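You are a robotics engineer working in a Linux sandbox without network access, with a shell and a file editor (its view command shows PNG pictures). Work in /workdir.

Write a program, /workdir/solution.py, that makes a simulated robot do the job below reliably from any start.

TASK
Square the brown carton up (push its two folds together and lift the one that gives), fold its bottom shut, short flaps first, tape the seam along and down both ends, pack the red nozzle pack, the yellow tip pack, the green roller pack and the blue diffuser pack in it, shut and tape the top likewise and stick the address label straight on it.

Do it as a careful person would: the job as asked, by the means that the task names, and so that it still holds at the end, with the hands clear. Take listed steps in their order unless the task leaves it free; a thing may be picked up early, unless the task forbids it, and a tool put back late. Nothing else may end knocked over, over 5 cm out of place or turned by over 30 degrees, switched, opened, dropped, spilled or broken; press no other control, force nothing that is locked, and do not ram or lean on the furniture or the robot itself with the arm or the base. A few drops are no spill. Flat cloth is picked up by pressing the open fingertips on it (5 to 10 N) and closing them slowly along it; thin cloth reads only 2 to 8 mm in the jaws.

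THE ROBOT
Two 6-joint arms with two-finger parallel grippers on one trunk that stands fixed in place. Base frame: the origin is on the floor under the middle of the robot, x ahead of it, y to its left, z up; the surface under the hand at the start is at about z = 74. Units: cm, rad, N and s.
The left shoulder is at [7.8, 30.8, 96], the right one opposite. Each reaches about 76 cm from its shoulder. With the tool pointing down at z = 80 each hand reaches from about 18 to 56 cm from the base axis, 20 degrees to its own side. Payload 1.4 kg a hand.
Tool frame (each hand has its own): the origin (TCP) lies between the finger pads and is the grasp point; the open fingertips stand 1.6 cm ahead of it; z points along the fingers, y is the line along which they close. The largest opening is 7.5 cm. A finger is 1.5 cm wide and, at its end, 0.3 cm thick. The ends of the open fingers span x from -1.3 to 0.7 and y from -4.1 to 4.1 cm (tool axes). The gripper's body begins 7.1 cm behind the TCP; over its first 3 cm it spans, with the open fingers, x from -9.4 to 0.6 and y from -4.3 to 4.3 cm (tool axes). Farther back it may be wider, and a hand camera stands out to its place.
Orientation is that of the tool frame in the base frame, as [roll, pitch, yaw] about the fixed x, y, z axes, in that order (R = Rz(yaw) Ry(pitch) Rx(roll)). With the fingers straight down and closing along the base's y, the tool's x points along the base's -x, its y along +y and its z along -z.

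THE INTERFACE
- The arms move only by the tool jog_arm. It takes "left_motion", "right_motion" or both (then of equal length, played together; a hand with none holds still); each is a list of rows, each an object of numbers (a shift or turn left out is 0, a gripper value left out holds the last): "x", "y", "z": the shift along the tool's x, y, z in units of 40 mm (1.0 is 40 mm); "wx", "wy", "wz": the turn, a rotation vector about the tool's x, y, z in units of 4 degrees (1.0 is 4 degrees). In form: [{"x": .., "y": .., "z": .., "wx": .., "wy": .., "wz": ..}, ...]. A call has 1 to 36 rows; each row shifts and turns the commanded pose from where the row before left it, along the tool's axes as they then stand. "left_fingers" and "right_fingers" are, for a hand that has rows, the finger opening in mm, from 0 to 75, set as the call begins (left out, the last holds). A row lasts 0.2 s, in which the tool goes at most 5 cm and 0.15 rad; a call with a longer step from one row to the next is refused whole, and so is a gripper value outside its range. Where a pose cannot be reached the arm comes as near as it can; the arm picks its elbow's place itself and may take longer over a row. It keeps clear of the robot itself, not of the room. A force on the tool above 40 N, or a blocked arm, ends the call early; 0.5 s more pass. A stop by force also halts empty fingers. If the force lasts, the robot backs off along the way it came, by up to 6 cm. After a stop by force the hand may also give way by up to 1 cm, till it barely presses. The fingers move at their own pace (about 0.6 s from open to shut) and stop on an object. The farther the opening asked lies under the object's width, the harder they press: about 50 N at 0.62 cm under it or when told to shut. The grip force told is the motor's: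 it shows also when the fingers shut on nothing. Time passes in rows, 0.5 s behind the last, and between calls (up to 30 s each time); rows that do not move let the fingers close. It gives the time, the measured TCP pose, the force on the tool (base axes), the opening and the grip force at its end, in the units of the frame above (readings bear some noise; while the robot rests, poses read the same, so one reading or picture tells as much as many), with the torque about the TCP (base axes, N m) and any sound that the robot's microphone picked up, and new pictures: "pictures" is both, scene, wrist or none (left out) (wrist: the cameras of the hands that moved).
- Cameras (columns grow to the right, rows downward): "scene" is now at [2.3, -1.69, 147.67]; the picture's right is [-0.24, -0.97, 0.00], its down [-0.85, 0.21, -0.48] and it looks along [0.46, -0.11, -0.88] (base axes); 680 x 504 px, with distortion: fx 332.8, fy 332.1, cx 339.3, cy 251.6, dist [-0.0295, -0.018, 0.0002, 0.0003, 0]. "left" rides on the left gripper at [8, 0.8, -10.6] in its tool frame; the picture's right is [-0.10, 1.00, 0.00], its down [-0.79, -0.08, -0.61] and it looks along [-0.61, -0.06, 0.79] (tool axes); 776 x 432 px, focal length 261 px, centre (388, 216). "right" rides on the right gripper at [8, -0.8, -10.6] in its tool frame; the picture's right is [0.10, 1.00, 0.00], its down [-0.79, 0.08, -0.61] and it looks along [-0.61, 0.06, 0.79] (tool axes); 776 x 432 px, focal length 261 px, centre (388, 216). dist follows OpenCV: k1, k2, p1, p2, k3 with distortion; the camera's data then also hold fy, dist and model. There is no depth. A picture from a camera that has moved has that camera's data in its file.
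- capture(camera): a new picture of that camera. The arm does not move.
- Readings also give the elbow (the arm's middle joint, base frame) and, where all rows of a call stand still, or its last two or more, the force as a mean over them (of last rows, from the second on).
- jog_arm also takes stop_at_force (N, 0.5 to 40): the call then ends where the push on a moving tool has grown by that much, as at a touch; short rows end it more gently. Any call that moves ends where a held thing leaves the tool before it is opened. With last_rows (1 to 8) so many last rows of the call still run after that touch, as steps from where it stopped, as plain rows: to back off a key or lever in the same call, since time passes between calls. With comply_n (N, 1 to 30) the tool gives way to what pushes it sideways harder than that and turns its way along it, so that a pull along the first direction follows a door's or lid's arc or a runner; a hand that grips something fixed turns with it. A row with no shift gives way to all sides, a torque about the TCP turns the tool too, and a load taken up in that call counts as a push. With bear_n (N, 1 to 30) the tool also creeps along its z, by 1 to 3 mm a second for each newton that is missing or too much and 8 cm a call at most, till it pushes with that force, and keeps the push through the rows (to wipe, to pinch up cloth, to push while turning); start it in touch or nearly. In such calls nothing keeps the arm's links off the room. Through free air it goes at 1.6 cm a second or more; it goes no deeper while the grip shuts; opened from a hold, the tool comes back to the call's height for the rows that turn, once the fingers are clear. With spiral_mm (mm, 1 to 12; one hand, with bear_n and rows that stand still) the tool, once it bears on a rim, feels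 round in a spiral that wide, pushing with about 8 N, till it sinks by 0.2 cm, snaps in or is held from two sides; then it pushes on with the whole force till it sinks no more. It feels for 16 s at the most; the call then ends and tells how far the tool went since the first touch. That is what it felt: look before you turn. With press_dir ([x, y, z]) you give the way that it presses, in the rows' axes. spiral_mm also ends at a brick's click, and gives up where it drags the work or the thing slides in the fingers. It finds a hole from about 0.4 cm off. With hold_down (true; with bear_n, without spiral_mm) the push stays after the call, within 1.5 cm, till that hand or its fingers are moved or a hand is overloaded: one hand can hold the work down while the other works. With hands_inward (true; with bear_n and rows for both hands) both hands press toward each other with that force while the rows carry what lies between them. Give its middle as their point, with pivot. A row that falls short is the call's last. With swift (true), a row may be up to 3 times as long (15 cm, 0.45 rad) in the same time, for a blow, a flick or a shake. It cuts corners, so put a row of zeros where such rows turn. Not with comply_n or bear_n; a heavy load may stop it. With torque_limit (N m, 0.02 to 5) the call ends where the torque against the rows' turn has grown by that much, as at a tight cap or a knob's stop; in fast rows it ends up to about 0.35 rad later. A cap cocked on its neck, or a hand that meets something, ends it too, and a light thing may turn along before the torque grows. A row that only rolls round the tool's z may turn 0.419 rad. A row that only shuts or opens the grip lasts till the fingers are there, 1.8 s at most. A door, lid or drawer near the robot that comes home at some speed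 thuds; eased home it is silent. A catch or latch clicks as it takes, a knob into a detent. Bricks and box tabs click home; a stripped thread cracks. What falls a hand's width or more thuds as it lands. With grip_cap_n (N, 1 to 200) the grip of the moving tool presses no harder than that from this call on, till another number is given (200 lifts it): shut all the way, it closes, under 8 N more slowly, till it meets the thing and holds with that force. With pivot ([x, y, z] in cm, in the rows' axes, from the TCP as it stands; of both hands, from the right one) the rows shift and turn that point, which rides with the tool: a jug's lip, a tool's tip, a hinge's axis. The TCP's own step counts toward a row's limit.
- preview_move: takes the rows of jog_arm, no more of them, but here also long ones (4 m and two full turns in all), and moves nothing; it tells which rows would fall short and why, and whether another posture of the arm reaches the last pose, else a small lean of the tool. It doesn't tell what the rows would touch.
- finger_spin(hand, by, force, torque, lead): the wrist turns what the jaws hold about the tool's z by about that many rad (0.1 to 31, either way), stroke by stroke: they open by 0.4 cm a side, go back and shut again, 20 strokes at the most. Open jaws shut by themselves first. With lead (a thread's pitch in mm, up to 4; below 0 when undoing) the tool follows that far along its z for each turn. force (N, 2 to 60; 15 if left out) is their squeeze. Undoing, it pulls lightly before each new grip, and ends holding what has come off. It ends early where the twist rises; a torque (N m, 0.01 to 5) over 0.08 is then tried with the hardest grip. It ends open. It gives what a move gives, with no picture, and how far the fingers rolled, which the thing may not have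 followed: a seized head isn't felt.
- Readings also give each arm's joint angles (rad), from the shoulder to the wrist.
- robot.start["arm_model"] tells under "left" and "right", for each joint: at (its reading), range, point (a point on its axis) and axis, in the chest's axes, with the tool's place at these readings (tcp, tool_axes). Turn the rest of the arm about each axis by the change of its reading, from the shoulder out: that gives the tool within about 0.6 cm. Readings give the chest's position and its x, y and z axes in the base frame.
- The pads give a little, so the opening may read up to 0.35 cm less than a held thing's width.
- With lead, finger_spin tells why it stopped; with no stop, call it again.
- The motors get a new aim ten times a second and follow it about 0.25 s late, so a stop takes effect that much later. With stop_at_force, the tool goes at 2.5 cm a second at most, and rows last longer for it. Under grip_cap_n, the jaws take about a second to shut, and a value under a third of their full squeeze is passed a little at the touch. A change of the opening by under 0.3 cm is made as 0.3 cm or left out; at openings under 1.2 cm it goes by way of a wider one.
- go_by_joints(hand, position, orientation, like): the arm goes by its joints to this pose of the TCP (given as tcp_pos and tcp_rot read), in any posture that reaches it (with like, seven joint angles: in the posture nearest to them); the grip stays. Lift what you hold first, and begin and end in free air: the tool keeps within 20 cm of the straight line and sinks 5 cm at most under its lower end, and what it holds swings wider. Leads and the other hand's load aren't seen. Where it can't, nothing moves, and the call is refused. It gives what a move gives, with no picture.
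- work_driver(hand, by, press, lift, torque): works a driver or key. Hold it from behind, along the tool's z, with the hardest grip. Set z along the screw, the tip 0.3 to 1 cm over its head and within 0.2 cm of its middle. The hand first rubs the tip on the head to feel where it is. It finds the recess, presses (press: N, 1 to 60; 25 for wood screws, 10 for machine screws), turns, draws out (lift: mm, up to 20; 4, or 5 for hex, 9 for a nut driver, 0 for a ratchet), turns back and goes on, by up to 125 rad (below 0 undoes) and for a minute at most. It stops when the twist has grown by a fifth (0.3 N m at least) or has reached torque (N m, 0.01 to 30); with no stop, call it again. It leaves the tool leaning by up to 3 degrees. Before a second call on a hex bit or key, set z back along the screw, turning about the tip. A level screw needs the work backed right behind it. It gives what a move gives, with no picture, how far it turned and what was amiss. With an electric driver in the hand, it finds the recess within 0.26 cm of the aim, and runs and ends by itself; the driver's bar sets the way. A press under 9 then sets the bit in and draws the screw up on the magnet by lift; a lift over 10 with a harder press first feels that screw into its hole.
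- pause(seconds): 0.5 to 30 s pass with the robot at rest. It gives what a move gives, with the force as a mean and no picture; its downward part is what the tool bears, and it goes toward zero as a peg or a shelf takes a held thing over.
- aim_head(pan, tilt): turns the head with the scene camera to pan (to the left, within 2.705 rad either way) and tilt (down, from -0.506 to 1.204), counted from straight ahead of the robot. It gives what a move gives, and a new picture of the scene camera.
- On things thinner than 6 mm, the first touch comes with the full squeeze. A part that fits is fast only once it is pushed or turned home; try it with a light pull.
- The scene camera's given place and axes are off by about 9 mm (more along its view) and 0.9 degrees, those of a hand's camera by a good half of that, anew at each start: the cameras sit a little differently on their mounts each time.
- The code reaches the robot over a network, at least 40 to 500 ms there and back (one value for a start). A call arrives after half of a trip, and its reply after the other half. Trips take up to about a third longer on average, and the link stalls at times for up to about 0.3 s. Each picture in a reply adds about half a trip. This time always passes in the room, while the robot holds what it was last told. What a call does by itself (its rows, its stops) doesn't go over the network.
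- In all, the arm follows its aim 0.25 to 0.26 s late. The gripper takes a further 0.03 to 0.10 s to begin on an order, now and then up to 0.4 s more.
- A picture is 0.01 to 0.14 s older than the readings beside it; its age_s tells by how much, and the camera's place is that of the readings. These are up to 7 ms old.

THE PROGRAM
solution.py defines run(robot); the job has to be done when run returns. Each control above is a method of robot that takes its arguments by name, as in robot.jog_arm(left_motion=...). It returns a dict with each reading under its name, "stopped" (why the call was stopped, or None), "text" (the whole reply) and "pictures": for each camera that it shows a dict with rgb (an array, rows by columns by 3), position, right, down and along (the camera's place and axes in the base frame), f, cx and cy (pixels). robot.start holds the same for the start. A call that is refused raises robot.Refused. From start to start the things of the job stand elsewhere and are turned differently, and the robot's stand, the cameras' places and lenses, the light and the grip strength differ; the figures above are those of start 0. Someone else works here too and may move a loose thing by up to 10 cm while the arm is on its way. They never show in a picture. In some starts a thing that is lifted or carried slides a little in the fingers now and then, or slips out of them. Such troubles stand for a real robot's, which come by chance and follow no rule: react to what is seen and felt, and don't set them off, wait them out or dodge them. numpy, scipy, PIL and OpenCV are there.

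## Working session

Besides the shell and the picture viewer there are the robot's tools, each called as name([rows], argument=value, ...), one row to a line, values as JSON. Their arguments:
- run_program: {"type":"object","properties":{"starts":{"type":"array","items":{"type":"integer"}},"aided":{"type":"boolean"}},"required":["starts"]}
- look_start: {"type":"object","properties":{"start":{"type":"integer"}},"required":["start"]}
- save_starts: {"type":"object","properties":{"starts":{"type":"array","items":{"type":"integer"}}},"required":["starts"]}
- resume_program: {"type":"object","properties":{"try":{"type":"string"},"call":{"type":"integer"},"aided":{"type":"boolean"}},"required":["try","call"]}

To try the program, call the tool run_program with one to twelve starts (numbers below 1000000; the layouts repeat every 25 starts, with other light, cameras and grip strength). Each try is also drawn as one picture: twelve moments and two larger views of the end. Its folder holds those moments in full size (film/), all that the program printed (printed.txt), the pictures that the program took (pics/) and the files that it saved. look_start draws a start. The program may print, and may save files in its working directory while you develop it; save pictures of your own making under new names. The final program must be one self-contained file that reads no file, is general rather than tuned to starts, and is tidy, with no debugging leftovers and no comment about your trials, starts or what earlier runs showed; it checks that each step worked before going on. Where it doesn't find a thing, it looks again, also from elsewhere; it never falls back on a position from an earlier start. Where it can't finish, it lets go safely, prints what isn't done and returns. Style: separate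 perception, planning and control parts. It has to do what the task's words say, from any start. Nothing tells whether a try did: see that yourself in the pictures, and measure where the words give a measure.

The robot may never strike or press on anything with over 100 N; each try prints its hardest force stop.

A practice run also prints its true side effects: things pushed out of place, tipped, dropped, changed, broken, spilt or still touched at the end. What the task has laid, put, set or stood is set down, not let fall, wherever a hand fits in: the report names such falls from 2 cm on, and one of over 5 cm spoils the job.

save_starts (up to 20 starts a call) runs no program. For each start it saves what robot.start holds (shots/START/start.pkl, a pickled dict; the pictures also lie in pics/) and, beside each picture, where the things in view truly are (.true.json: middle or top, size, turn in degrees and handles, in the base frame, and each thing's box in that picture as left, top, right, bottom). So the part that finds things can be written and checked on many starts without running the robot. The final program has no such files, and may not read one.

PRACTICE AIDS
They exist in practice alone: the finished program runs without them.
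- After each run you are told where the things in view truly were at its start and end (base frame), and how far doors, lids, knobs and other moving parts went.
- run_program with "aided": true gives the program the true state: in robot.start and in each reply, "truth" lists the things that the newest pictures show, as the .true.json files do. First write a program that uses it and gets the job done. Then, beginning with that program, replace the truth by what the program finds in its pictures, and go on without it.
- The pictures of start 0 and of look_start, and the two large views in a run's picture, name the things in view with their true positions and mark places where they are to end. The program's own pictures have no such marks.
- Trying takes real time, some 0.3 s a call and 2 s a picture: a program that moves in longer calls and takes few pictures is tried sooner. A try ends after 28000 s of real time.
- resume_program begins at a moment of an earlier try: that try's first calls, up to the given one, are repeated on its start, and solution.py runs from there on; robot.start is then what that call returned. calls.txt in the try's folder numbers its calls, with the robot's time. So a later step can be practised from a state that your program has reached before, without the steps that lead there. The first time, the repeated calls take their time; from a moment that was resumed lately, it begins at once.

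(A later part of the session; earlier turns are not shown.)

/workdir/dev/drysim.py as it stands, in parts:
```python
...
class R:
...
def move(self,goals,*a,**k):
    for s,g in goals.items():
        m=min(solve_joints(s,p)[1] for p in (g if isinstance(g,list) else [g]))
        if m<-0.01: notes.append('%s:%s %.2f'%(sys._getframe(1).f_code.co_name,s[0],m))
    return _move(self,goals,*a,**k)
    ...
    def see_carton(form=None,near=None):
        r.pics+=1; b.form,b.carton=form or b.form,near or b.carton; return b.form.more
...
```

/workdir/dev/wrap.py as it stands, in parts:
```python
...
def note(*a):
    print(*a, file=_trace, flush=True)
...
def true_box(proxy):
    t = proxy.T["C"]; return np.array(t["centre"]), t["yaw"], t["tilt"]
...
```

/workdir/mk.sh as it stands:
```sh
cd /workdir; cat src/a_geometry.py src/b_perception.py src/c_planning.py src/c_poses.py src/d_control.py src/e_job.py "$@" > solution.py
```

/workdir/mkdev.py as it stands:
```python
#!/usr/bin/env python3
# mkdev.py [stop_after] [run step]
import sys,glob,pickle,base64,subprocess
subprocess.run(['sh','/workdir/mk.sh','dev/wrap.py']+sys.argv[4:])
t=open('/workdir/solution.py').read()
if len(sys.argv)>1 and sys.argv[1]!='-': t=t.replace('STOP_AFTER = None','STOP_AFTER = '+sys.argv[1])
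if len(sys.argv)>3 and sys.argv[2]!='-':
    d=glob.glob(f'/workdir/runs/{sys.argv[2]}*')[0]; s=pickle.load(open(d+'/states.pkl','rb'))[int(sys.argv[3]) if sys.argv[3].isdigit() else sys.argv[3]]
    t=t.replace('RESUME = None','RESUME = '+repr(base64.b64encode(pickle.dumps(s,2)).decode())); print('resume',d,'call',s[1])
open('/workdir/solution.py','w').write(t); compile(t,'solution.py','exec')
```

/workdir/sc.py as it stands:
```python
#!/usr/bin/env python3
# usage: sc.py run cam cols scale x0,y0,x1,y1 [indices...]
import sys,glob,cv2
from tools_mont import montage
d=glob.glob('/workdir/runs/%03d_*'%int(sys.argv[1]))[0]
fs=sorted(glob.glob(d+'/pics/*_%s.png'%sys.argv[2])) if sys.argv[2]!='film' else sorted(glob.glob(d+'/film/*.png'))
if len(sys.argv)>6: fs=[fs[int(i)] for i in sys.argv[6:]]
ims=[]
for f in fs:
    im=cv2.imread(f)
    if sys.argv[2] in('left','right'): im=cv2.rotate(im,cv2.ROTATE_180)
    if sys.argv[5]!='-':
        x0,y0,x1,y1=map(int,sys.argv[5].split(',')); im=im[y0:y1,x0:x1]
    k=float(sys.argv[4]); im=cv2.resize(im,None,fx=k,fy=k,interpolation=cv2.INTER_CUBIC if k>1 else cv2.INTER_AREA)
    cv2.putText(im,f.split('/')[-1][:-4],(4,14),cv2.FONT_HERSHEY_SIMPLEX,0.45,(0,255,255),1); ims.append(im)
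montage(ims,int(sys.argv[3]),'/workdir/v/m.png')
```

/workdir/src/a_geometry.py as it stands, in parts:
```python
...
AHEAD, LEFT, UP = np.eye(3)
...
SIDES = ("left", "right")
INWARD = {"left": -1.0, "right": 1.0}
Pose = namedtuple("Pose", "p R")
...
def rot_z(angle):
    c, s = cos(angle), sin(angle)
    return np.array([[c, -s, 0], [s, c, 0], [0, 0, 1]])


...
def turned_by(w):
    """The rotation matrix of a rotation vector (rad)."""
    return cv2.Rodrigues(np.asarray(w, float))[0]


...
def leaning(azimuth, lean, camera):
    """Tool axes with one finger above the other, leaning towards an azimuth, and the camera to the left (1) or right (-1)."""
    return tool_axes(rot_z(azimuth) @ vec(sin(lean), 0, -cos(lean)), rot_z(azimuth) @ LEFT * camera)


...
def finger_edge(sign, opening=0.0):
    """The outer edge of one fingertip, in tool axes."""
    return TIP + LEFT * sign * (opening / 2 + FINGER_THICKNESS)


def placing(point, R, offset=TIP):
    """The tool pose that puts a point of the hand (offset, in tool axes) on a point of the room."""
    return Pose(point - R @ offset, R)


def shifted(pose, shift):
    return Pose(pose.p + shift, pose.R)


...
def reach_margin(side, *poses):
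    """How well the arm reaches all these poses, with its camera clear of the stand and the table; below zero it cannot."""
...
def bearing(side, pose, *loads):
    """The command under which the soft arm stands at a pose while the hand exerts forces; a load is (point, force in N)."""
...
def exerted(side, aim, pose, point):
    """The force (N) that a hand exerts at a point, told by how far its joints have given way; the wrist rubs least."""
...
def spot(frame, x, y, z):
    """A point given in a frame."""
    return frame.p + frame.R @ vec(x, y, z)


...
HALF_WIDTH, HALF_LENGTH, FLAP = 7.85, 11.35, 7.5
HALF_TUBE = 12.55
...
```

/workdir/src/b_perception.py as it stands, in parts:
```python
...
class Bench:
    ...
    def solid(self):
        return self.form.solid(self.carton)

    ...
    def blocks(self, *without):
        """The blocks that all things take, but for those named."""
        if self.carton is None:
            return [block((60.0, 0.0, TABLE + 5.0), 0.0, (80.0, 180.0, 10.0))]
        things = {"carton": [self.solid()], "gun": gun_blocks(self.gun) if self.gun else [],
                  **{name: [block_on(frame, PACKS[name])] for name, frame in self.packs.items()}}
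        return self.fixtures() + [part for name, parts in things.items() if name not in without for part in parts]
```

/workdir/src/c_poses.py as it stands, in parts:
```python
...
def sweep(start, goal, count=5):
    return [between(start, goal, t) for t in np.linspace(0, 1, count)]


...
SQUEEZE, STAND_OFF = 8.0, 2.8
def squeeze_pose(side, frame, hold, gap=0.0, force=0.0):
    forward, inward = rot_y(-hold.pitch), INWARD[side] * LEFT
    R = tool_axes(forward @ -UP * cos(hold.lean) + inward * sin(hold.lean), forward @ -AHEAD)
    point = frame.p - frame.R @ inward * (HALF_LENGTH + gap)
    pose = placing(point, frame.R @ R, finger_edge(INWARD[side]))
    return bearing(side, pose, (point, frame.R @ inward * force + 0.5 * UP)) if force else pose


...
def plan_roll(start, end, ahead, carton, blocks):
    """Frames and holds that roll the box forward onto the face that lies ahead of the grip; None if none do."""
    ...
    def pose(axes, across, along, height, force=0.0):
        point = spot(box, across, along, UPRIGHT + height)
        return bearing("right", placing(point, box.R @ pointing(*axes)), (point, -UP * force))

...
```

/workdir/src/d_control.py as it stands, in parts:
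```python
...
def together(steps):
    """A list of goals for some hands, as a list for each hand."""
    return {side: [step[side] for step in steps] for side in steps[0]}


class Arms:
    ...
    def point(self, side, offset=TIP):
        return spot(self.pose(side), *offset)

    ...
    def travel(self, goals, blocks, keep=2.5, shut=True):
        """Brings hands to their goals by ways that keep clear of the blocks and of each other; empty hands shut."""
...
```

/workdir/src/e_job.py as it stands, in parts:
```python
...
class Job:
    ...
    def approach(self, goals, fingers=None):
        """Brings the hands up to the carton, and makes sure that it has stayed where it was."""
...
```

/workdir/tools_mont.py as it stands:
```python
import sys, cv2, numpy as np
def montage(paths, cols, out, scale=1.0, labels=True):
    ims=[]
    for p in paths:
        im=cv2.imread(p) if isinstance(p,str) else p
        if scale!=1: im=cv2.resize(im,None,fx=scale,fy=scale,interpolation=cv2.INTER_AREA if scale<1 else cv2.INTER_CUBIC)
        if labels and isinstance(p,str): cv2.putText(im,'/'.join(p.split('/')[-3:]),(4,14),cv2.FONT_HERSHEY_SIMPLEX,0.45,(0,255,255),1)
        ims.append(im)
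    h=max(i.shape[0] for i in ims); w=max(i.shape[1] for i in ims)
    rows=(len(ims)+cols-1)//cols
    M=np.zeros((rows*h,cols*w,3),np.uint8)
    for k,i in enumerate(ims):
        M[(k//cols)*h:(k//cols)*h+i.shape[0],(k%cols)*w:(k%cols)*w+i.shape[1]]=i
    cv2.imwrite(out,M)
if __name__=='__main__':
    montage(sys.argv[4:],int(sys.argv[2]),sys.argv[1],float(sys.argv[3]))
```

resume_program(try="075_start5", call=49, aided=true)

```text
start 5: the program ran to its end; ended at 133 s after 15 calls; force stops 0; side effects: none; picture: runs/077_start5/film.png
truly, at the start (base frame, cm): brown carton middle [43.0, -13.4, 74.2], turned -96.0 degrees; red nozzle pack middle [39.0, 21.1, 75.5], turned -96.0 degrees; brown carton inside top [38.5, -13.0, 81.8], turned -96.0 degrees; yellow tip pack middle [34.0, 10.4, 75.4], turned -117.0 degrees; green roller pack middle [51.1, 8.7, 75.6], turned 92.0 degrees; blue diffuser pack middle [47.7, 25.8, 75.5], turned -115.0 degrees; address label middle [67.2, 13.6, 81.5], turned -99.0 degrees; brown carton left bottom flap middle [34.9, -9.1, 74.8], turned to 0.0 degrees (shut 90.0, open 0.0); brown carton front bottom flap middle [34.1, -12.5, 74.2], turned to 0.0 degrees (shut 90.0, open 0.0); brown carton left wall middle [43.3, -9.9, 74.8], turned to 2.0 degrees (shut 90.0, open 0.0); brown carton back bottom flap middle [32.7, -27.5, 75.1], turned to 0.0 degrees (shut 90.0, open 0.0); brown carton back wall middle [41.5, -28.3, 75.1], turned to 178.0 degrees (shut 90.0, open 0.0); brown carton left top flap middle [51.8, -10.7, 74.8], turned to 0.0 degrees (shut 90.0, open 0.0); brown carton front top flap middle [51.8, -14.3, 74.2], turned to 0.0 degrees (shut 90.0, open 0.0); brown carton back top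 flap middle [50.4, -29.2, 75.1], turned to 0.0 degrees (shut 90.0, open 0.0); red tape gun middle [56.8, -42.5, 76.9], turned 15.0 degrees
truly, at the end (base frame, cm): brown carton middle [39.2, -6.8, 74.2], turned -94.0 degrees; red nozzle pack middle [39.9, 24.1, 75.5], turned -97.0 degrees; brown carton inside top [34.8, -6.5, 81.8], turned -94.0 degrees; yellow tip pack middle [40.2, 37.7, 75.4], turned 140.0 degrees; green roller pack middle [50.5, 42.4, 75.6], turned 141.0 degrees; blue diffuser pack middle [47.7, 25.8, 75.5], turned -115.0 degrees; address label middle [67.2, 13.6, 81.5], turned -99.0 degrees; brown carton back wall middle [39.3, -6.2, 89.5], turned to 87.6 degrees (shut 90.0, open 0.0); brown carton back bottom flap middle [30.4, -5.5, 89.5], turned to 0.1 degrees (shut 90.0, open 0.0); brown carton right wall middle [38.4, -17.6, 81.9], turned to 92.4 degrees (shut 90.0, open 0.0); brown carton left wall middle [40.1, 4.7, 81.9], turned to 92.4 degrees (shut 90.0, open 0.0); brown carton back top flap middle [48.1, -6.9, 89.5], turned to 0.1 degrees (shut 90.0, open 0.0); brown carton left bottom flap middle [31.6, 5.3, 81.9], turned to -0.0 degrees (shut 90.0, open 0.0); brown carton right bottom flap middle [29.9, -17.0, 81.9], turned to -0.0 degrees (shut 90.0, open 0.0); brown carton right top flap middle [46.8, -18.3, 81.9], turned to -0.0 degrees (shut 90.0, open 0.0); brown carton left top flap middle [48.6, 4.0, 81.9], turned to -0.0 degrees (shut 90.0, open 0.0)
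truly, parts that move: brown carton left bottom flap turns from 90 (shut) to 0 (open) degrees: 0 at the start, 0 to 0 on the way, -0 at the end; brown carton front bottom flap turns from 90 (shut) to 0 (open) degrees: 0 at the start, 0 to 0.2 on the way, 0.2 at the end; brown carton left wall turns from 90 (shut) to 0 (open) degrees: 2 at the start, 2 to 135 on the way, 92.4 at the end; brown carton back bottom flap turns from 90 (shut) to 0 (open) degrees: 0 at the start, 0 to 0.1 on the way, 0.1 at the end; brown carton back wall turns from 90 (shut) to 0 (open) degrees: 178 at the start, 45 to 178 on the way, 87.6 at the end; brown carton left top flap turns from 90 (shut) to 0 (open) degrees: 0 at the start, 0 to 0 on the way, -0 at the end; brown carton front top flap turns from 90 (shut) to 0 (open) degrees: 0 at the start, 0 to 0.3 on the way, 0.3 at the end; brown carton back top flap turns from 90 (shut) to 0 (open) degrees: 0 at the start, 0 to 0.1 on the way, 0.1 at the end
DONE | 133 s, 64 calls, 7 pics | []
```

```bash
cd /workdir; grep "^XX" runs/077_start5/trace.txt | sed 's/array//; s/  */ /g'; ./sc.py 077 scene 3 1.8 220,130,460,310 1 2 3 4 5 6
```

```text
XX {'left': Hold(pitch=60, lean=45), 'right': Hold(pitch=60, lean=55)}
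XX [37.8 8.5 82.2] [ 36.2 -14.1 82.6] [-2.2 2.6 2.1] [ 2.7 3.5 -1.1] (([39.8, -2.4, 74.2]), -93.0, 0) 89.1
XX [37.6 8. 82.4] [ 36.3 -13.6 82.8] [-0.7 -6.6 0.5] [ 2.4 10.4 -1.3] (([39.9, -3. , 74.2]), -92.0, 0) 92.3
XX [37.6 8.1 83.7] [ 36.2 -13.6 84.2] [-1.6 -5.5 1.2] [ 3.3 11.1 -1. ] (([39.8, -3.1, 75.4]), -92.0, 1) 92.3
XX [37.5 6.6 87.9] [ 36.1 -12.4 88.3] [-1. -2. 1.5] [ 1.3 3.8 -0.6] (([39.3, -6.6, 77.2]), -94.0, 16) 125.4
XX [37.6 5.5 91.4] [ 36.4 -12.1 91.4] [-0.2 0. 0.7] [ 0.4 1.2 -0.7] (([39.2, -6.8, 74.2]), -94.0, 0) 92.7
XX [38.2 5.1 93.4] [ 37.2 -12.4 93.2] [-0.2 0.8 0.5] [ 0.1 0.7 -0.2] (([39.2, -6.8, 74.2]), -94.0, 0) 92.4
```

View /workdir/v/m.png

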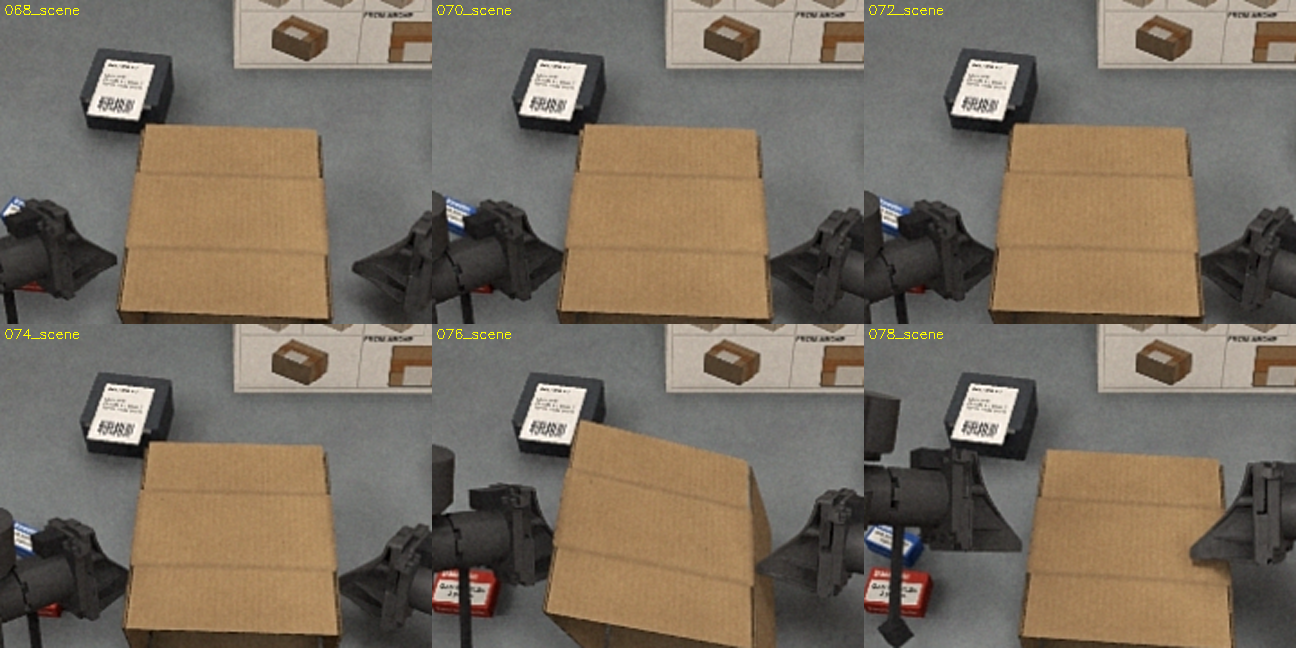

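```bash
cd /workdir; cat > dev/x3.py <<'E'
def experiment(job, px):
    arms, bench = job.arms, job.bench
    c = bench.carton
    hold = spot(c, 0, 7, 1.1); Rl = leaning(-40, 35, -1)
    arms.travel({"left": placing(hold + 3 * UP, Rl)}, bench.blocks())
    for f in (10, 20): arms.move({"left": bearing("left", placing(hold, Rl), (hold, -UP * f))})
    P = spot(c, 0, -17, 1.3); az = 40
    for alpha in (0, 20, 35, 50, 62):
        out = []
        for beta in (-30, -15, -7, 0, 7, 15, 30):
            R = leaning(az, alpha, 1); axis = rot_z(az) @ AHEAD; side = rot_z(az) @ LEFT
            R = turned_by(-axis * math.radians(beta)) @ R     # beta > 0: the tool's +x side dips
            off = finger_edge(-1) + AHEAD * 0.6 * np.sign(beta)
            at = lambda s, h, f: bearing("right", placing(P + side * s + UP * h, R, off), (P + side * s, -UP * f))
            if min(reach_margin("right", at(s, 0, 0)) for s in (-3, 3)) < 0: out.append("--"); continue
            arms.move({"right": at(0, 2.5, 0)}, step=2, turn=6, fingers={"right": 0.0})
            arms.move({"right": [at(0, 0, 6), at(4.5, 0, 6)]}, step=1.0)
            r = []
            for k in range(2):
                F = exerted("right", arms.aim["right"], arms.pose("right"), arms.point("right", off)); r.append((F @ side, -F[2]))
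                if k == 0: arms.move({"right": at(-4.5, 0, 6)}, step=1.2)
            out.append("%.2f(%.0f)" % ((r[0][0] - r[1][0]) / (r[0][1] + r[1][1]), (r[0][1] + r[1][1]) / 2))
            arms.move({"right": [arms.pose("right"), shifted(arms.pose("right"), UP * 3)]}, step=2)
        note("XX", alpha, *out)
E
./mkdev.py - 075_start5 1 dev/x3.py
```

```text
resume /workdir/runs/075_start5 call 10
```

resume_program(try="075_start5", call=10)

```text
start 5: the program ran to its end; ended at 285 s after 139 calls; force stops 0; side effects: pk carton left is still touched; picture: runs/078_start5/film.png
truly, at the start (base frame, cm): brown carton middle [43.0, -13.4, 74.2], turned -96.0 degrees; red nozzle pack middle [39.0, 21.1, 75.5], turned -96.0 degrees; brown carton inside top [38.5, -13.0, 81.8], turned -96.0 degrees; yellow tip pack middle [34.0, 10.4, 75.4], turned -117.0 degrees; green roller pack middle [51.1, 8.7, 75.6], turned 92.0 degrees; blue diffuser pack middle [47.7, 25.8, 75.5], turned -115.0 degrees; address label middle [67.2, 13.6, 81.5], turned -99.0 degrees; brown carton left bottom flap middle [34.9, -9.1, 74.8], turned to 0.0 degrees (shut 90.0, open 0.0); brown carton front bottom flap middle [34.1, -12.5, 74.2], turned to 0.0 degrees (shut 90.0, open 0.0); brown carton left wall middle [43.3, -9.9, 74.8], turned to 2.0 degrees (shut 90.0, open 0.0); brown carton back bottom flap middle [32.7, -27.5, 75.1], turned to 0.0 degrees (shut 90.0, open 0.0); brown carton back wall middle [41.5, -28.3, 75.1], turned to 178.0 degrees (shut 90.0, open 0.0); brown carton left top flap middle [51.8, -10.7, 74.8], turned to 0.0 degrees (shut 90.0, open 0.0); brown carton front top flap middle [51.8, -14.3, 74.2], turned to 0.0 degrees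 (shut 90.0, open 0.0); brown carton back top flap middle [50.4, -29.2, 75.1], turned to 0.0 degrees (shut 90.0, open 0.0); red tape gun middle [56.8, -42.5, 76.9], turned 15.0 degrees
truly, at the end (base frame, cm): brown carton middle [47.5, -14.5, 74.2], turned -75.0 degrees; red nozzle pack middle [39.0, 21.1, 75.5], turned -96.0 degrees; brown carton inside top [43.2, -15.7, 81.8], turned -75.0 degrees; yellow tip pack middle [34.0, 10.4, 75.4], turned -117.0 degrees; green roller pack middle [51.1, 8.7, 75.6], turned 92.0 degrees; blue diffuser pack middle [47.7, 25.8, 75.5], turned -115.0 degrees; address label middle [67.2, 13.6, 81.5], turned -99.0 degrees; brown carton back bottom flap middle [42.9, -31.3, 75.1], turned to 0.5 degrees (shut 90.0, open 0.0); brown carton right bottom flap middle [44.2, -34.6, 74.4], turned to -0.1 degrees (shut 90.0, open 0.0); brown carton left wall middle [46.6, -11.1, 74.8], turned to 2.0 degrees (shut 90.0, open 0.0); brown carton left bottom flap middle [38.4, -13.4, 74.8], turned to 0.0 degrees (shut 90.0, open 0.0); brown carton back wall middle [51.5, -29.0, 75.1], turned to 178.0 degrees (shut 90.0, open 0.0); brown carton front bottom flap middle [39.0, -16.9, 74.2], turned to 0.2 degrees (shut 90.0, open 0.0); brown carton left top flap middle [54.8, -8.9, 74.8], turned to 0.0 degrees (shut 90.0, open 0.0); brown carton front top flap middle [56.1, -12.2, 74.2], turned to 0.1 degrees (shut 90.0, open 0.0); brown carton back top flap middle [60.0, -26.6, 75.1], turned to 0.1 degrees (shut 90.0, open 0.0)
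truly, parts that move: brown carton left bottom flap turns from 90 (shut) to 0 (open) degrees: 0 at the start, 0 to 0 on the way, 0 at the end; brown carton front bottom flap turns from 90 (shut) to 0 (open) degrees: 0 at the start, 0 to 0.2 on the way, 0.2 at the end; brown carton left wall turns from 90 (shut) to 0 (open) degrees: 2 at the start, 2 to 2.1 on the way, 2 at the end; brown carton back bottom flap turns from 90 (shut) to 0 (open) degrees: 0 at the start, 0 to 0.5 on the way, 0.5 at the end; brown carton back wall turns from 90 (shut) to 0 (open) degrees: 178 at the start, 178 to 178 on the way, 178 at the end; brown carton left top flap turns from 90 (shut) to 0 (open) degrees: 0 at the start, 0 to 0 on the way, 0 at the end; brown carton front top flap turns from 90 (shut) to 0 (open) degrees: 0 at the start, 0 to 0.1 on the way, 0.1 at the end; brown carton back top flap turns from 90 (shut) to 0 (open) degrees: 0 at the start, -0.1 to 0.1 on the way, 0.1 at the end
DONE | 285 s, 149 calls, 0 pics | []
```

```bash
cd /workdir; grep "^XX" runs/078_start5/trace.txt
```

```text
XX 0 0.65(7) 0.70(6) 0.79(5) 0.83(5) 0.97(4) 0.85(5) 0.71(10)
XX 20 0.65(7) 0.71(5) 0.69(6) 0.66(6) 0.89(5) 0.85(6) 0.55(13)
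XX 35 0.66(6) 0.74(6) 0.99(4) 0.79(5) 0.91(5) 0.75(6) 0.94(6)
XX 50 0.71(6) 0.59(4) 0.56(3) 0.53(4) 0.50(3) 0.71(3) 0.52(4)
XX 62 0.79(9) 0.52(4) 0.68(4) 0.62(4) 0.56(4) 0.73(4) --
```

```bash
cd /workdir; cat > dev/x2.py <<'E'
def experiment(job, px):
    arms, bench = job.arms, job.bench
    for force, gz in ((8.0, 0.5), (5.0, 0.0), (12.0, 0.0)):
        job.see_carton()
        grip, ahead = (-2.5, HALF_WIDTH + gz), HALF_TUBE + 2.5
        start = Pose(spot(bench.carton, grip[0], 0, grip[1]), bench.carton.R)
        frames, holds = plan_roll(start, job.station, ahead, bench.solid(), bench.blocks("carton")); note("XX", force, holds)
        def hands(frame, gap, force=0.0):
            return {side: squeeze_pose(side, frame, holds[side], gap, force) for side in SIDES}
        job.approach(hands(frames[0], STAND_OFF))
        way = frames[:1] + sweep(frames[1], frames[2], 5) + [frames[3]]
        for h in [hands(frames[0], 0.0)] + [hands(frame, -0.4, force) for frame in way]:
            arms.move(h, step=1.1, turn=3.3)
            c, w = px.T["C"], px.T
            note("XX", *[arms.point(s, finger_edge(INWARD[s])) for s in SIDES], "Fy %.0f %.0f" % tuple(exerted(s, arms.aim[s], arms.pose(s), arms.point(s))[1] for s in SIDES), true_box(px), px.T["th"]["now"], w["th"]["centre"], w.get("C right wall", {}).get("centre"))
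        arms.move(together([hands(f, -0.4, force) for f in way[::-1]] + [hands(frames[0], 0.0), hands(frames[0], STAND_OFF)]))
E
./mkdev.py - 075_start5 2 dev/x2.py
```

```text
resume /workdir/runs/075_start5 call 49
```

resume_program(try="075_start5", call=49, aided=true)

```text
start 5: the program ran to its end; ended at 146 s after 19 calls; force stops 0; side effects: none; picture: runs/079_start5/film.png
truly, at the start (base frame, cm): brown carton middle [43.0, -13.4, 74.2], turned -96.0 degrees; red nozzle pack middle [39.0, 21.1, 75.5], turned -96.0 degrees; brown carton inside top [38.5, -13.0, 81.8], turned -96.0 degrees; yellow tip pack middle [34.0, 10.4, 75.4], turned -117.0 degrees; green roller pack middle [51.1, 8.7, 75.6], turned 92.0 degrees; blue diffuser pack middle [47.7, 25.8, 75.5], turned -115.0 degrees; address label middle [67.2, 13.6, 81.5], turned -99.0 degrees; brown carton left bottom flap middle [34.9, -9.1, 74.8], turned to 0.0 degrees (shut 90.0, open 0.0); brown carton front bottom flap middle [34.1, -12.5, 74.2], turned to 0.0 degrees (shut 90.0, open 0.0); brown carton left wall middle [43.3, -9.9, 74.8], turned to 2.0 degrees (shut 90.0, open 0.0); brown carton back bottom flap middle [32.7, -27.5, 75.1], turned to 0.0 degrees (shut 90.0, open 0.0); brown carton back wall middle [41.5, -28.3, 75.1], turned to 178.0 degrees (shut 90.0, open 0.0); brown carton left top flap middle [51.8, -10.7, 74.8], turned to 0.0 degrees (shut 90.0, open 0.0); brown carton front top flap middle [51.8, -14.3, 74.2], turned to 0.0 degrees (shut 90.0, open 0.0); brown carton back top flap middle [50.4, -29.2, 75.1], turned to 0.0 degrees (shut 90.0, open 0.0); red tape gun middle [56.8, -42.5, 76.9], turned 15.0 degrees
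truly, at the end (base frame, cm): brown carton middle [42.7, -9.3, 74.2], turned -97.0 degrees; red nozzle pack middle [40.0, 24.0, 75.5], turned -96.0 degrees; brown carton inside top [38.3, -8.8, 81.8], turned -97.0 degrees; yellow tip pack middle [40.2, 37.7, 75.4], turned 140.0 degrees; green roller pack middle [50.5, 42.4, 75.6], turned 141.0 degrees; blue diffuser pack middle [47.7, 25.8, 75.5], turned -115.0 degrees; address label middle [67.2, 13.6, 81.5], turned -99.0 degrees; brown carton right bottom flap middle [32.3, -24.7, 79.5], turned to -0.0 degrees (shut 90.0, open 0.0); brown carton back bottom flap middle [32.6, -18.9, 85.0], turned to 0.0 degrees (shut 90.0, open 0.0); brown carton right wall middle [40.7, -25.7, 79.5], turned to 44.4 degrees (shut 90.0, open 0.0); brown carton back wall middle [41.4, -20.0, 85.1], turned to 135.6 degrees (shut 90.0, open 0.0); brown carton right top flap middle [49.2, -26.7, 79.5], turned to -0.0 degrees (shut 90.0, open 0.0); brown carton back top flap middle [50.3, -21.0, 85.1], turned to 0.0 degrees (shut 90.0, open 0.0)
truly, parts that move: brown carton left bottom flap turns from 90 (shut) to 0 (open) degrees: 0 at the start, 0 to 0 on the way, 0 at the end; brown carton front bottom flap turns from 90 (shut) to 0 (open) degrees: 0 at the start, 0 to 0.2 on the way, 0.2 at the end; brown carton left wall turns from 90 (shut) to 0 (open) degrees: 2 at the start, 2 to 128.8 on the way, 27.4 at the end; brown carton back bottom flap turns from 90 (shut) to 0 (open) degrees: 0 at the start, 0 to 0 on the way, 0 at the end; brown carton back wall turns from 90 (shut) to 0 (open) degrees: 178 at the start, 51.2 to 178 on the way, 135.6 at the end; brown carton left top flap turns from 90 (shut) to 0 (open) degrees: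 0 at the start, 0 to 0 on the way, 0 at the end; brown carton front top flap turns from 90 (shut) to 0 (open) degrees: 0 at the start, 0 to 0 on the way, 0 at the end; brown carton back top flap turns from 90 (shut) to 0 (open) degrees: 0 at the start, 0 to 0 on the way, 0 at the end
FAILED experiment: the carton has moved | 146 s, 68 calls, 4 pics | ['the carton has moved @ approach < experiment']
```

```bash
cd /workdir; grep "^XX" runs/079_start5/trace.txt | sed 's/array//; s/  */ /g'
```

```text
XX 8.0 {'left': Hold(pitch=60, lean=45), 'right': Hold(pitch=60, lean=55)}
XX [37.7 8.8 82.4] [ 36.2 -14. 82.5] Fy -0 4 (([39.8, -2.4, 74.2]), -93.0, 0) 90.8 [40.3, 8.9, 81.9] [39.3, -13.5, 81.9]
XX [37.5 8.2 82.7] [ 36.4 -13.5 82.7] Fy -9 10 (([40. , -2.8, 74.2]), -92.0, 0) 91.0 [40.3, 8.6, 81.9] [39.7, -13.8, 81.9]
XX [37.5 8.2 83.8] [ 36.4 -13.5 84. ] Fy -7 9 (([39.9, -2.8, 75.4]), -92.0, 1) 91.0 [40.2, 8.6, 82.9] [39.6, -13.8, 83.2]
XX [37.5 8.1 84.5] [ 36.4 -13.4 85. ] Fy -6 9 (([39.5, -3.4, 75. ]), -94.0, 5) 99.3 [40.3, 8.3, 83.6] [38.9, -13.9, 81.9]
XX [37.7 7.3 86.2] [ 36.3 -12.6 86.5] Fy -4 5 (([39.4, -6.5, 76.3]), -95.0, 11) 122.6 [40.5, 7.2, 85.4] [38.7, -14.7, 81.4]
XX [37.4 6.8 87.1] [ 35.9 -12.6 87.1] Fy -2 5 (([38.9, -7.2, 76.8]), -95.0, 14) 127.3 [40.1, 6.5, 86.4] [38.3, -15.1, 81.3]
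XX [37.3 6.4 88. ] [ 36.2 -12.3 88.5] Fy -0 4 (([38.9, -7.4, 77.2]), -95.0, 16) 128.8 [40.1, 6.1, 87.3] [38.2, -15.2, 81.3]
XX [37.6 5.5 91.5] [ 36.4 -12.1 91.4] Fy 0 2 (([38.9, -7.1, 74.2]), -95.0, 0) 92.6 [39.9, 4.4, 81.9] [38.0, -17.9, 81.9]
XX 5.0 {'left': Hold(pitch=60, lean=35), 'right': Hold(pitch=65, lean=35)}
```

```bash
cd /workdir; wc -l src/*.py dev/wrap.py; cat src/a_geometry.py
```

```text
   295 src/a_geometry.py
   417 src/b_perception.py
   127 src/c_planning.py
   451 src/c_poses.py
   168 src/d_control.py
   606 src/e_job.py
   130 dev/wrap.py
  2194 total
import contextlib
import functools
import itertools
import math
import re
from collections import namedtuple

import cv2
import numpy as np
from scipy import optimize
from scipy.spatial.transform import Rotation

# =====================================================================================================================
# Geometry: frames, the arms' kinematics and the sizes of the things. Lengths are in cm, angles in degrees unless said.
# =====================================================================================================================

AHEAD, LEFT, UP = np.eye(3)
TABLE = 74.0
SIDES = ("left", "right")
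INWARD = {"left": -1.0, "right": 1.0}

Pose = namedtuple("Pose", "p R")
Block = namedtuple("Block", "centre R half")


def vec(*values):
    return np.array(values, float)


def norm(v):
    return float(np.linalg.norm(v))


def unit(v):
    return np.asarray(v, float) / norm(v)


def sin(angle):
    return math.sin(math.radians(angle))


def cos(angle):
    return math.cos(math.radians(angle))


def wrap(angle, period=360.0):
    return (angle + period / 2) % period - period / 2


def rot_x(angle):
    c, s = cos(angle), sin(angle)
    return np.array([[1, 0, 0], [0, c, -s], [0, s, c]])


def rot_y(angle):
    c, s = cos(angle), sin(angle)
    return np.array([[c, 0, s], [0, 1, 0], [-s, 0, c]])


def rot_z(angle):
    c, s = cos(angle), sin(angle)
    return np.array([[c, -s, 0], [s, c, 0], [0, 0, 1]])


def turn_of(R):
    """The rotation vector (rad) of a rotation matrix."""
    return cv2.Rodrigues(np.asarray(R, float))[0].ravel()


def turned_by(w):
    """The rotation matrix of a rotation vector (rad)."""
    return cv2.Rodrigues(np.asarray(w, float))[0]


def angle_between(Ra, Rb):
    return math.degrees(math.acos(np.clip((np.trace(Ra.T @ Rb) - 1) / 2, -1, 1)))


def pointing(pitch, yaw=0.0, roll=0.0):
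    """Tool axes with the fingers down, then leaning forward by pitch and to the left by roll, then turned by yaw."""
    return rot_z(yaw) @ rot_x(roll) @ rot_y(-pitch) @ np.diag([-1.0, 1.0, -1.0])


def tool_axes(z, x):
    """Tool axes with the fingers along z and the camera's side towards x."""
    z = unit(z)
    x = unit(x - z * np.dot(x, z))
    return np.column_stack([x, np.cross(z, x), z])


def leaning(azimuth, lean, camera):
    """Tool axes with one finger above the other, leaning towards an azimuth, and the camera to the left (1) or right (-1)."""
    return tool_axes(rot_z(azimuth) @ vec(sin(lean), 0, -cos(lean)), rot_z(azimuth) @ LEFT * camera)


TIP = vec(0.0, 0.0, 1.6)
FINGER_THICKNESS, FULL_OPENING = 0.3, 7.5


def finger_edge(sign, opening=0.0):
    """The outer edge of one fingertip, in tool axes."""
    return TIP + LEFT * sign * (opening / 2 + FINGER_THICKNESS)


def placing(point, R, offset=TIP):
    """The tool pose that puts a point of the hand (offset, in tool axes) on a point of the room."""
    return Pose(point - R @ offset, R)


def shifted(pose, shift):
    return Pose(pose.p + shift, pose.R)


def between(a, b, t):
    return Pose(a.p + (b.p - a.p) * t, a.R @ turned_by(turn_of(a.R.T @ b.R) * t))


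# An arm's links, its joints' limits (rad) and their stiffness (N m / rad).
SHOULDER = {side: vec(6.01, -30.0 * INWARD[side], 96.02) for side in SIDES}
SHOULDER_OUT, UPPER_ARM, FOREARM, FOREARM_BEND, WRIST_LINK, HAND_LINK, HAND_CRANK = 2.0, 26.4, 25.225, 0.24, 7.39, 16.64, 4.4
JOINT_LOW = vec(-2.583, -1.536, 0.035, -1.536, 0.035, -2.059)
JOINT_HIGH = vec(3.019, 2.059, 3.054, 1.536, 3.107, 2.059)
JOINT_STIFFNESS = vec(80, 80, 80, 10, 10, 10)
CAMERA_HEAD = vec(8.3, 0.8, -11.2)
STAND_FRONT, STAND_TOP = 16.0, 85.5


def solve_joints(side, pose):
    """The joint angles for a tool pose, and by how much (rad) the tightest joint stays within its limits."""
    m = INWARD[side]
    wrist = pose.p - HAND_LINK * pose.R[:, 2] - HAND_CRANK * pose.R[:, 0] - SHOULDER[side]
    pan = math.atan2(wrist[1], wrist[0])
    local = rot_z(-math.degrees(pan)) @ pose.R
    bend = math.asin(min(1.0, max(-1.0, -local[1, 2])))
    pitch = (math.atan2(local[0, 2], local[2, 2]) + 1.0) % (2 * math.pi) - 1.0
    roll = math.atan2(local[1, 0], local[1, 1])
    out = math.hypot(wrist[0], wrist[1]) - SHOULDER_OUT - WRIST_LINK * math.sin(pitch)
    high = wrist[2] - WRIST_LINK * math.cos(pitch)
    span = math.hypot(out, high)
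    elbow = math.acos(min(1.0, max(-1.0, (span ** 2 - UPPER_ARM ** 2 - FOREARM ** 2) / (2 * UPPER_ARM * FOREARM))))
    lift = math.atan2(out, high) - math.atan2(FOREARM * math.sin(elbow), UPPER_ARM + FOREARM * math.cos(elbow))
    q = vec(m * pan, lift, elbow + FOREARM_BEND, pitch - lift - elbow - FOREARM_BEND, math.pi / 2 + m * bend, m * roll)
    return q, min((q - JOINT_LOW).min(), (JOINT_HIGH - q).min(), (UPPER_ARM + FOREARM - span) / 12.0)


def arm_chain(side, q):
    """For joint angles: the places and axes of the six joints, and the tool pose."""
    m = INWARD[side]
    plane = rot_z(math.degrees(m * q[0]))
    pitch = q[1] + q[2] + q[3]
    places = [SHOULDER[side], SHOULDER[side] + SHOULDER_OUT * plane[:, 0]]
    for length, angle in ((UPPER_ARM, q[1]), (FOREARM, q[1] + q[2] - FOREARM_BEND), (WRIST_LINK, pitch)):
        places.append(places[-1] + length * (math.sin(angle) * plane[:, 0] + math.cos(angle) * UP))
    wrist = plane @ rot_y(math.degrees(pitch))
    R = wrist @ rot_x(math.degrees(m * (q[4] - math.pi / 2))) @ rot_z(math.degrees(m * q[5]))
    axes = [m * UP, plane[:, 1], plane[:, 1], plane[:, 1], m * wrist[:, 0], m * R[:, 2]]
    tool = Pose(places[4] + HAND_LINK * R[:, 2] + HAND_CRANK * R[:, 0], R)
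    return np.array(places + [places[4]]), np.array(axes), tool


def reach_margin(side, *poses):
    """How well the arm reaches all these poses, with its camera clear of the stand and the table; below zero it cannot."""
    least = np.inf
    for pose in poses:
        x, _, z = pose.p + pose.R @ (CAMERA_HEAD * vec(1, -INWARD[side], 1))
        room = min(math.hypot(max(x - STAND_FRONT, 0), max(z - STAND_TOP, 0)) - 3.0, z - TABLE - 3.5)
        least = min(least, solve_joints(side, pose)[1], room / 12.0)
    return least


def within_reach(side, pose):
    """The pose itself, or the one that the arm comes to with its joints held just within their limits."""
    q, margin = solve_joints(side, pose)
    if margin > 0.01:
        return pose
    q[2] = max(q[2], FOREARM_BEND + 0.12)
    return arm_chain(side, np.clip(q, JOINT_LOW + 0.012, JOINT_HIGH - 0.012))[2]


def bearing(side, pose, *loads):
    """The command under which the soft arm stands at a pose while the hand exerts forces; a load is (point, force in N)."""
    q = solve_joints(side, pose)[0]
    places, axes, tool = arm_chain(side, q)
    torques = sum(np.einsum("ij,ij->i", np.cross((point - places) / 100.0, force), axes) for point, force in loads)
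    moved = arm_chain(side, q + torques / JOINT_STIFFNESS)[2]
    return Pose(pose.p + moved.p - tool.p, moved.R @ tool.R.T @ pose.R)


def exerted(side, aim, pose, point):
    """The force (N) that a hand exerts at a point, told by how far its joints have given way; the wrist rubs least."""
    q = solve_joints(side, pose)[0]
    places, axes, _ = arm_chain(side, q)
    weights = vec(1, 1, 1, 8, 8, 8)
    levers = np.cross(axes, (point - places) / 100.0) * weights[:, None]
    return np.linalg.lstsq(levers, (solve_joints(side, aim)[0] - q) * JOINT_STIFFNESS * weights, rcond=None)[0]


def yaw_of(R):
    return math.degrees(math.atan2(R[1, 0], R[0, 0]))


def azimuth_from(side, point):
    """The direction in which an arm stretches towards a point."""
    return math.degrees(math.atan2(point[1] - SHOULDER[side][1], point[0] - SHOULDER[side][0]))


def on_table(x, y, yaw):
    """A frame that lies on the table."""
    return Pose(vec(x, y, TABLE), rot_z(yaw))


def spot(frame, x, y, z):
    """A point given in a frame."""
    return frame.p + frame.R @ vec(x, y, z)


def block(centre, yaw, size):
    return Block(np.asarray(centre, float), rot_z(yaw), np.asarray(size, float) / 2)


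def block_on(frame, size, x=0.0, y=0.0):
    """A block that stands on a frame's plane."""
    return Block(spot(frame, x, y, size[2] / 2), frame.R, np.asarray(size, float) / 2)


def corners(solid):
    return solid.centre + np.array(list(itertools.product((-1, 1), repeat=3))) * solid.half @ solid.R.T


def clearance(balls, blocks):
    """The least distance between balls and blocks; below zero they overlap."""
    least = np.inf
    for centre, R, half in blocks:
        beyond = np.abs((balls[:, :3] - centre) @ R) - half
        distance = np.linalg.norm(np.maximum(beyond, 0), axis=1) + np.minimum(beyond.max(axis=1), 0)
        least = min(least, (distance - balls[:, 3]).min())
    return least


def gap_between(solid, blocks):
    """The distance along the table between a block that stands on it and other blocks."""
    across = [np.linspace(-half, half, 2 + int(half)) for half in solid.half[:2]]
    points = [vec(*(solid.centre + solid.R @ vec(x, y, 0))[:2], TABLE + 0.5, 0.0) for x, y in itertools.product(*across)]
    return clearance(np.array(points), blocks)


def edge_distance(table, points):
    """How far the outermost of the points lies within the table's edges."""
    return float((table.half[:2] - np.abs((np.atleast_2d(points) - table.centre) @ table.R)[:, :2]).min())


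def within(table, points, margin=0.0):
    return edge_distance(table, points) > margin


def alike(a, b, distance, angle):
    return norm(a.p - b.p) < distance and angle_between(a.R, b.R) < angle


# The carton: its frame lies under its middle, with y along the seam. While it is flat, the frame lies under the middle
# of the lower long wall, with the bottom flaps towards -x and the fold that gives on the -y side.
HALF_WIDTH, HALF_LENGTH, FLAP = 7.85, 11.35, 7.5
HALF_TUBE = 12.55
FLAT_SIZE, FLAT_MIDDLE = (2 * HALF_TUBE, 37.0, 1.0), -7.5
BOTTOM_UP, UPRIGHT = 17.85, 10.45
SHORT_HINGE, LONG_HINGE = -0.6, -0.25
FOLD_BRACED, FOLD_GIVING, SHORT_WALL = 11.0, -26.0, 15.0

PACKS = {"red": (8.0, 5.4, 3.0), "yellow": (6.2, 4.2, 2.8), "green": (4.6, 4.6, 3.2), "blue": (7.2, 3.6, 3.0)}

# The label's frame lies under its middle, with x towards the back of the feeder.
LABEL_LENGTH, LABEL_WIDTH, FEEDER_HEIGHT = 11.4, 7.6, 7.5

# The tape gun: x runs from the handle to the roller, z along the roll's axis; lying, its middle is at GUN_HEIGHT.
GUN_HEIGHT, TAPE_WIDTH = 2.9, 4.8
GUN_ROLL, ROLL_RADIUS = vec(3.75, 0.85, 0.0), 5.4
GUN_ROLLER, ROLLER_RADIUS = vec(14.15, -5.05, 0.0), 1.2
GUN_HANDLE = Block(vec(-8.7, -1.75, 0.0), np.eye(3), vec(6.3, 1.3, 1.1))


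def flat_block(frame):
    return block_on(frame, FLAT_SIZE, y=FLAT_MIDDLE)


def box_block(frame, height):
    return block_on(frame, (2 * HALF_WIDTH, 2 * HALF_LENGTH, height))


def feeder_block(label):
    return block_on(label, (11.8, 12.0, FEEDER_HEIGHT), x=2.6)


def gun_blocks(frame):
    return [block_on(frame, (12.6, 2.6, 4.0), -8.7, -1.75), block_on(frame, (10.8, 10.8, 5.6), 3.75, 0.85),
            block_on(frame, (8.0, 7.5, 5.8), 12.0, -2.7)]
```

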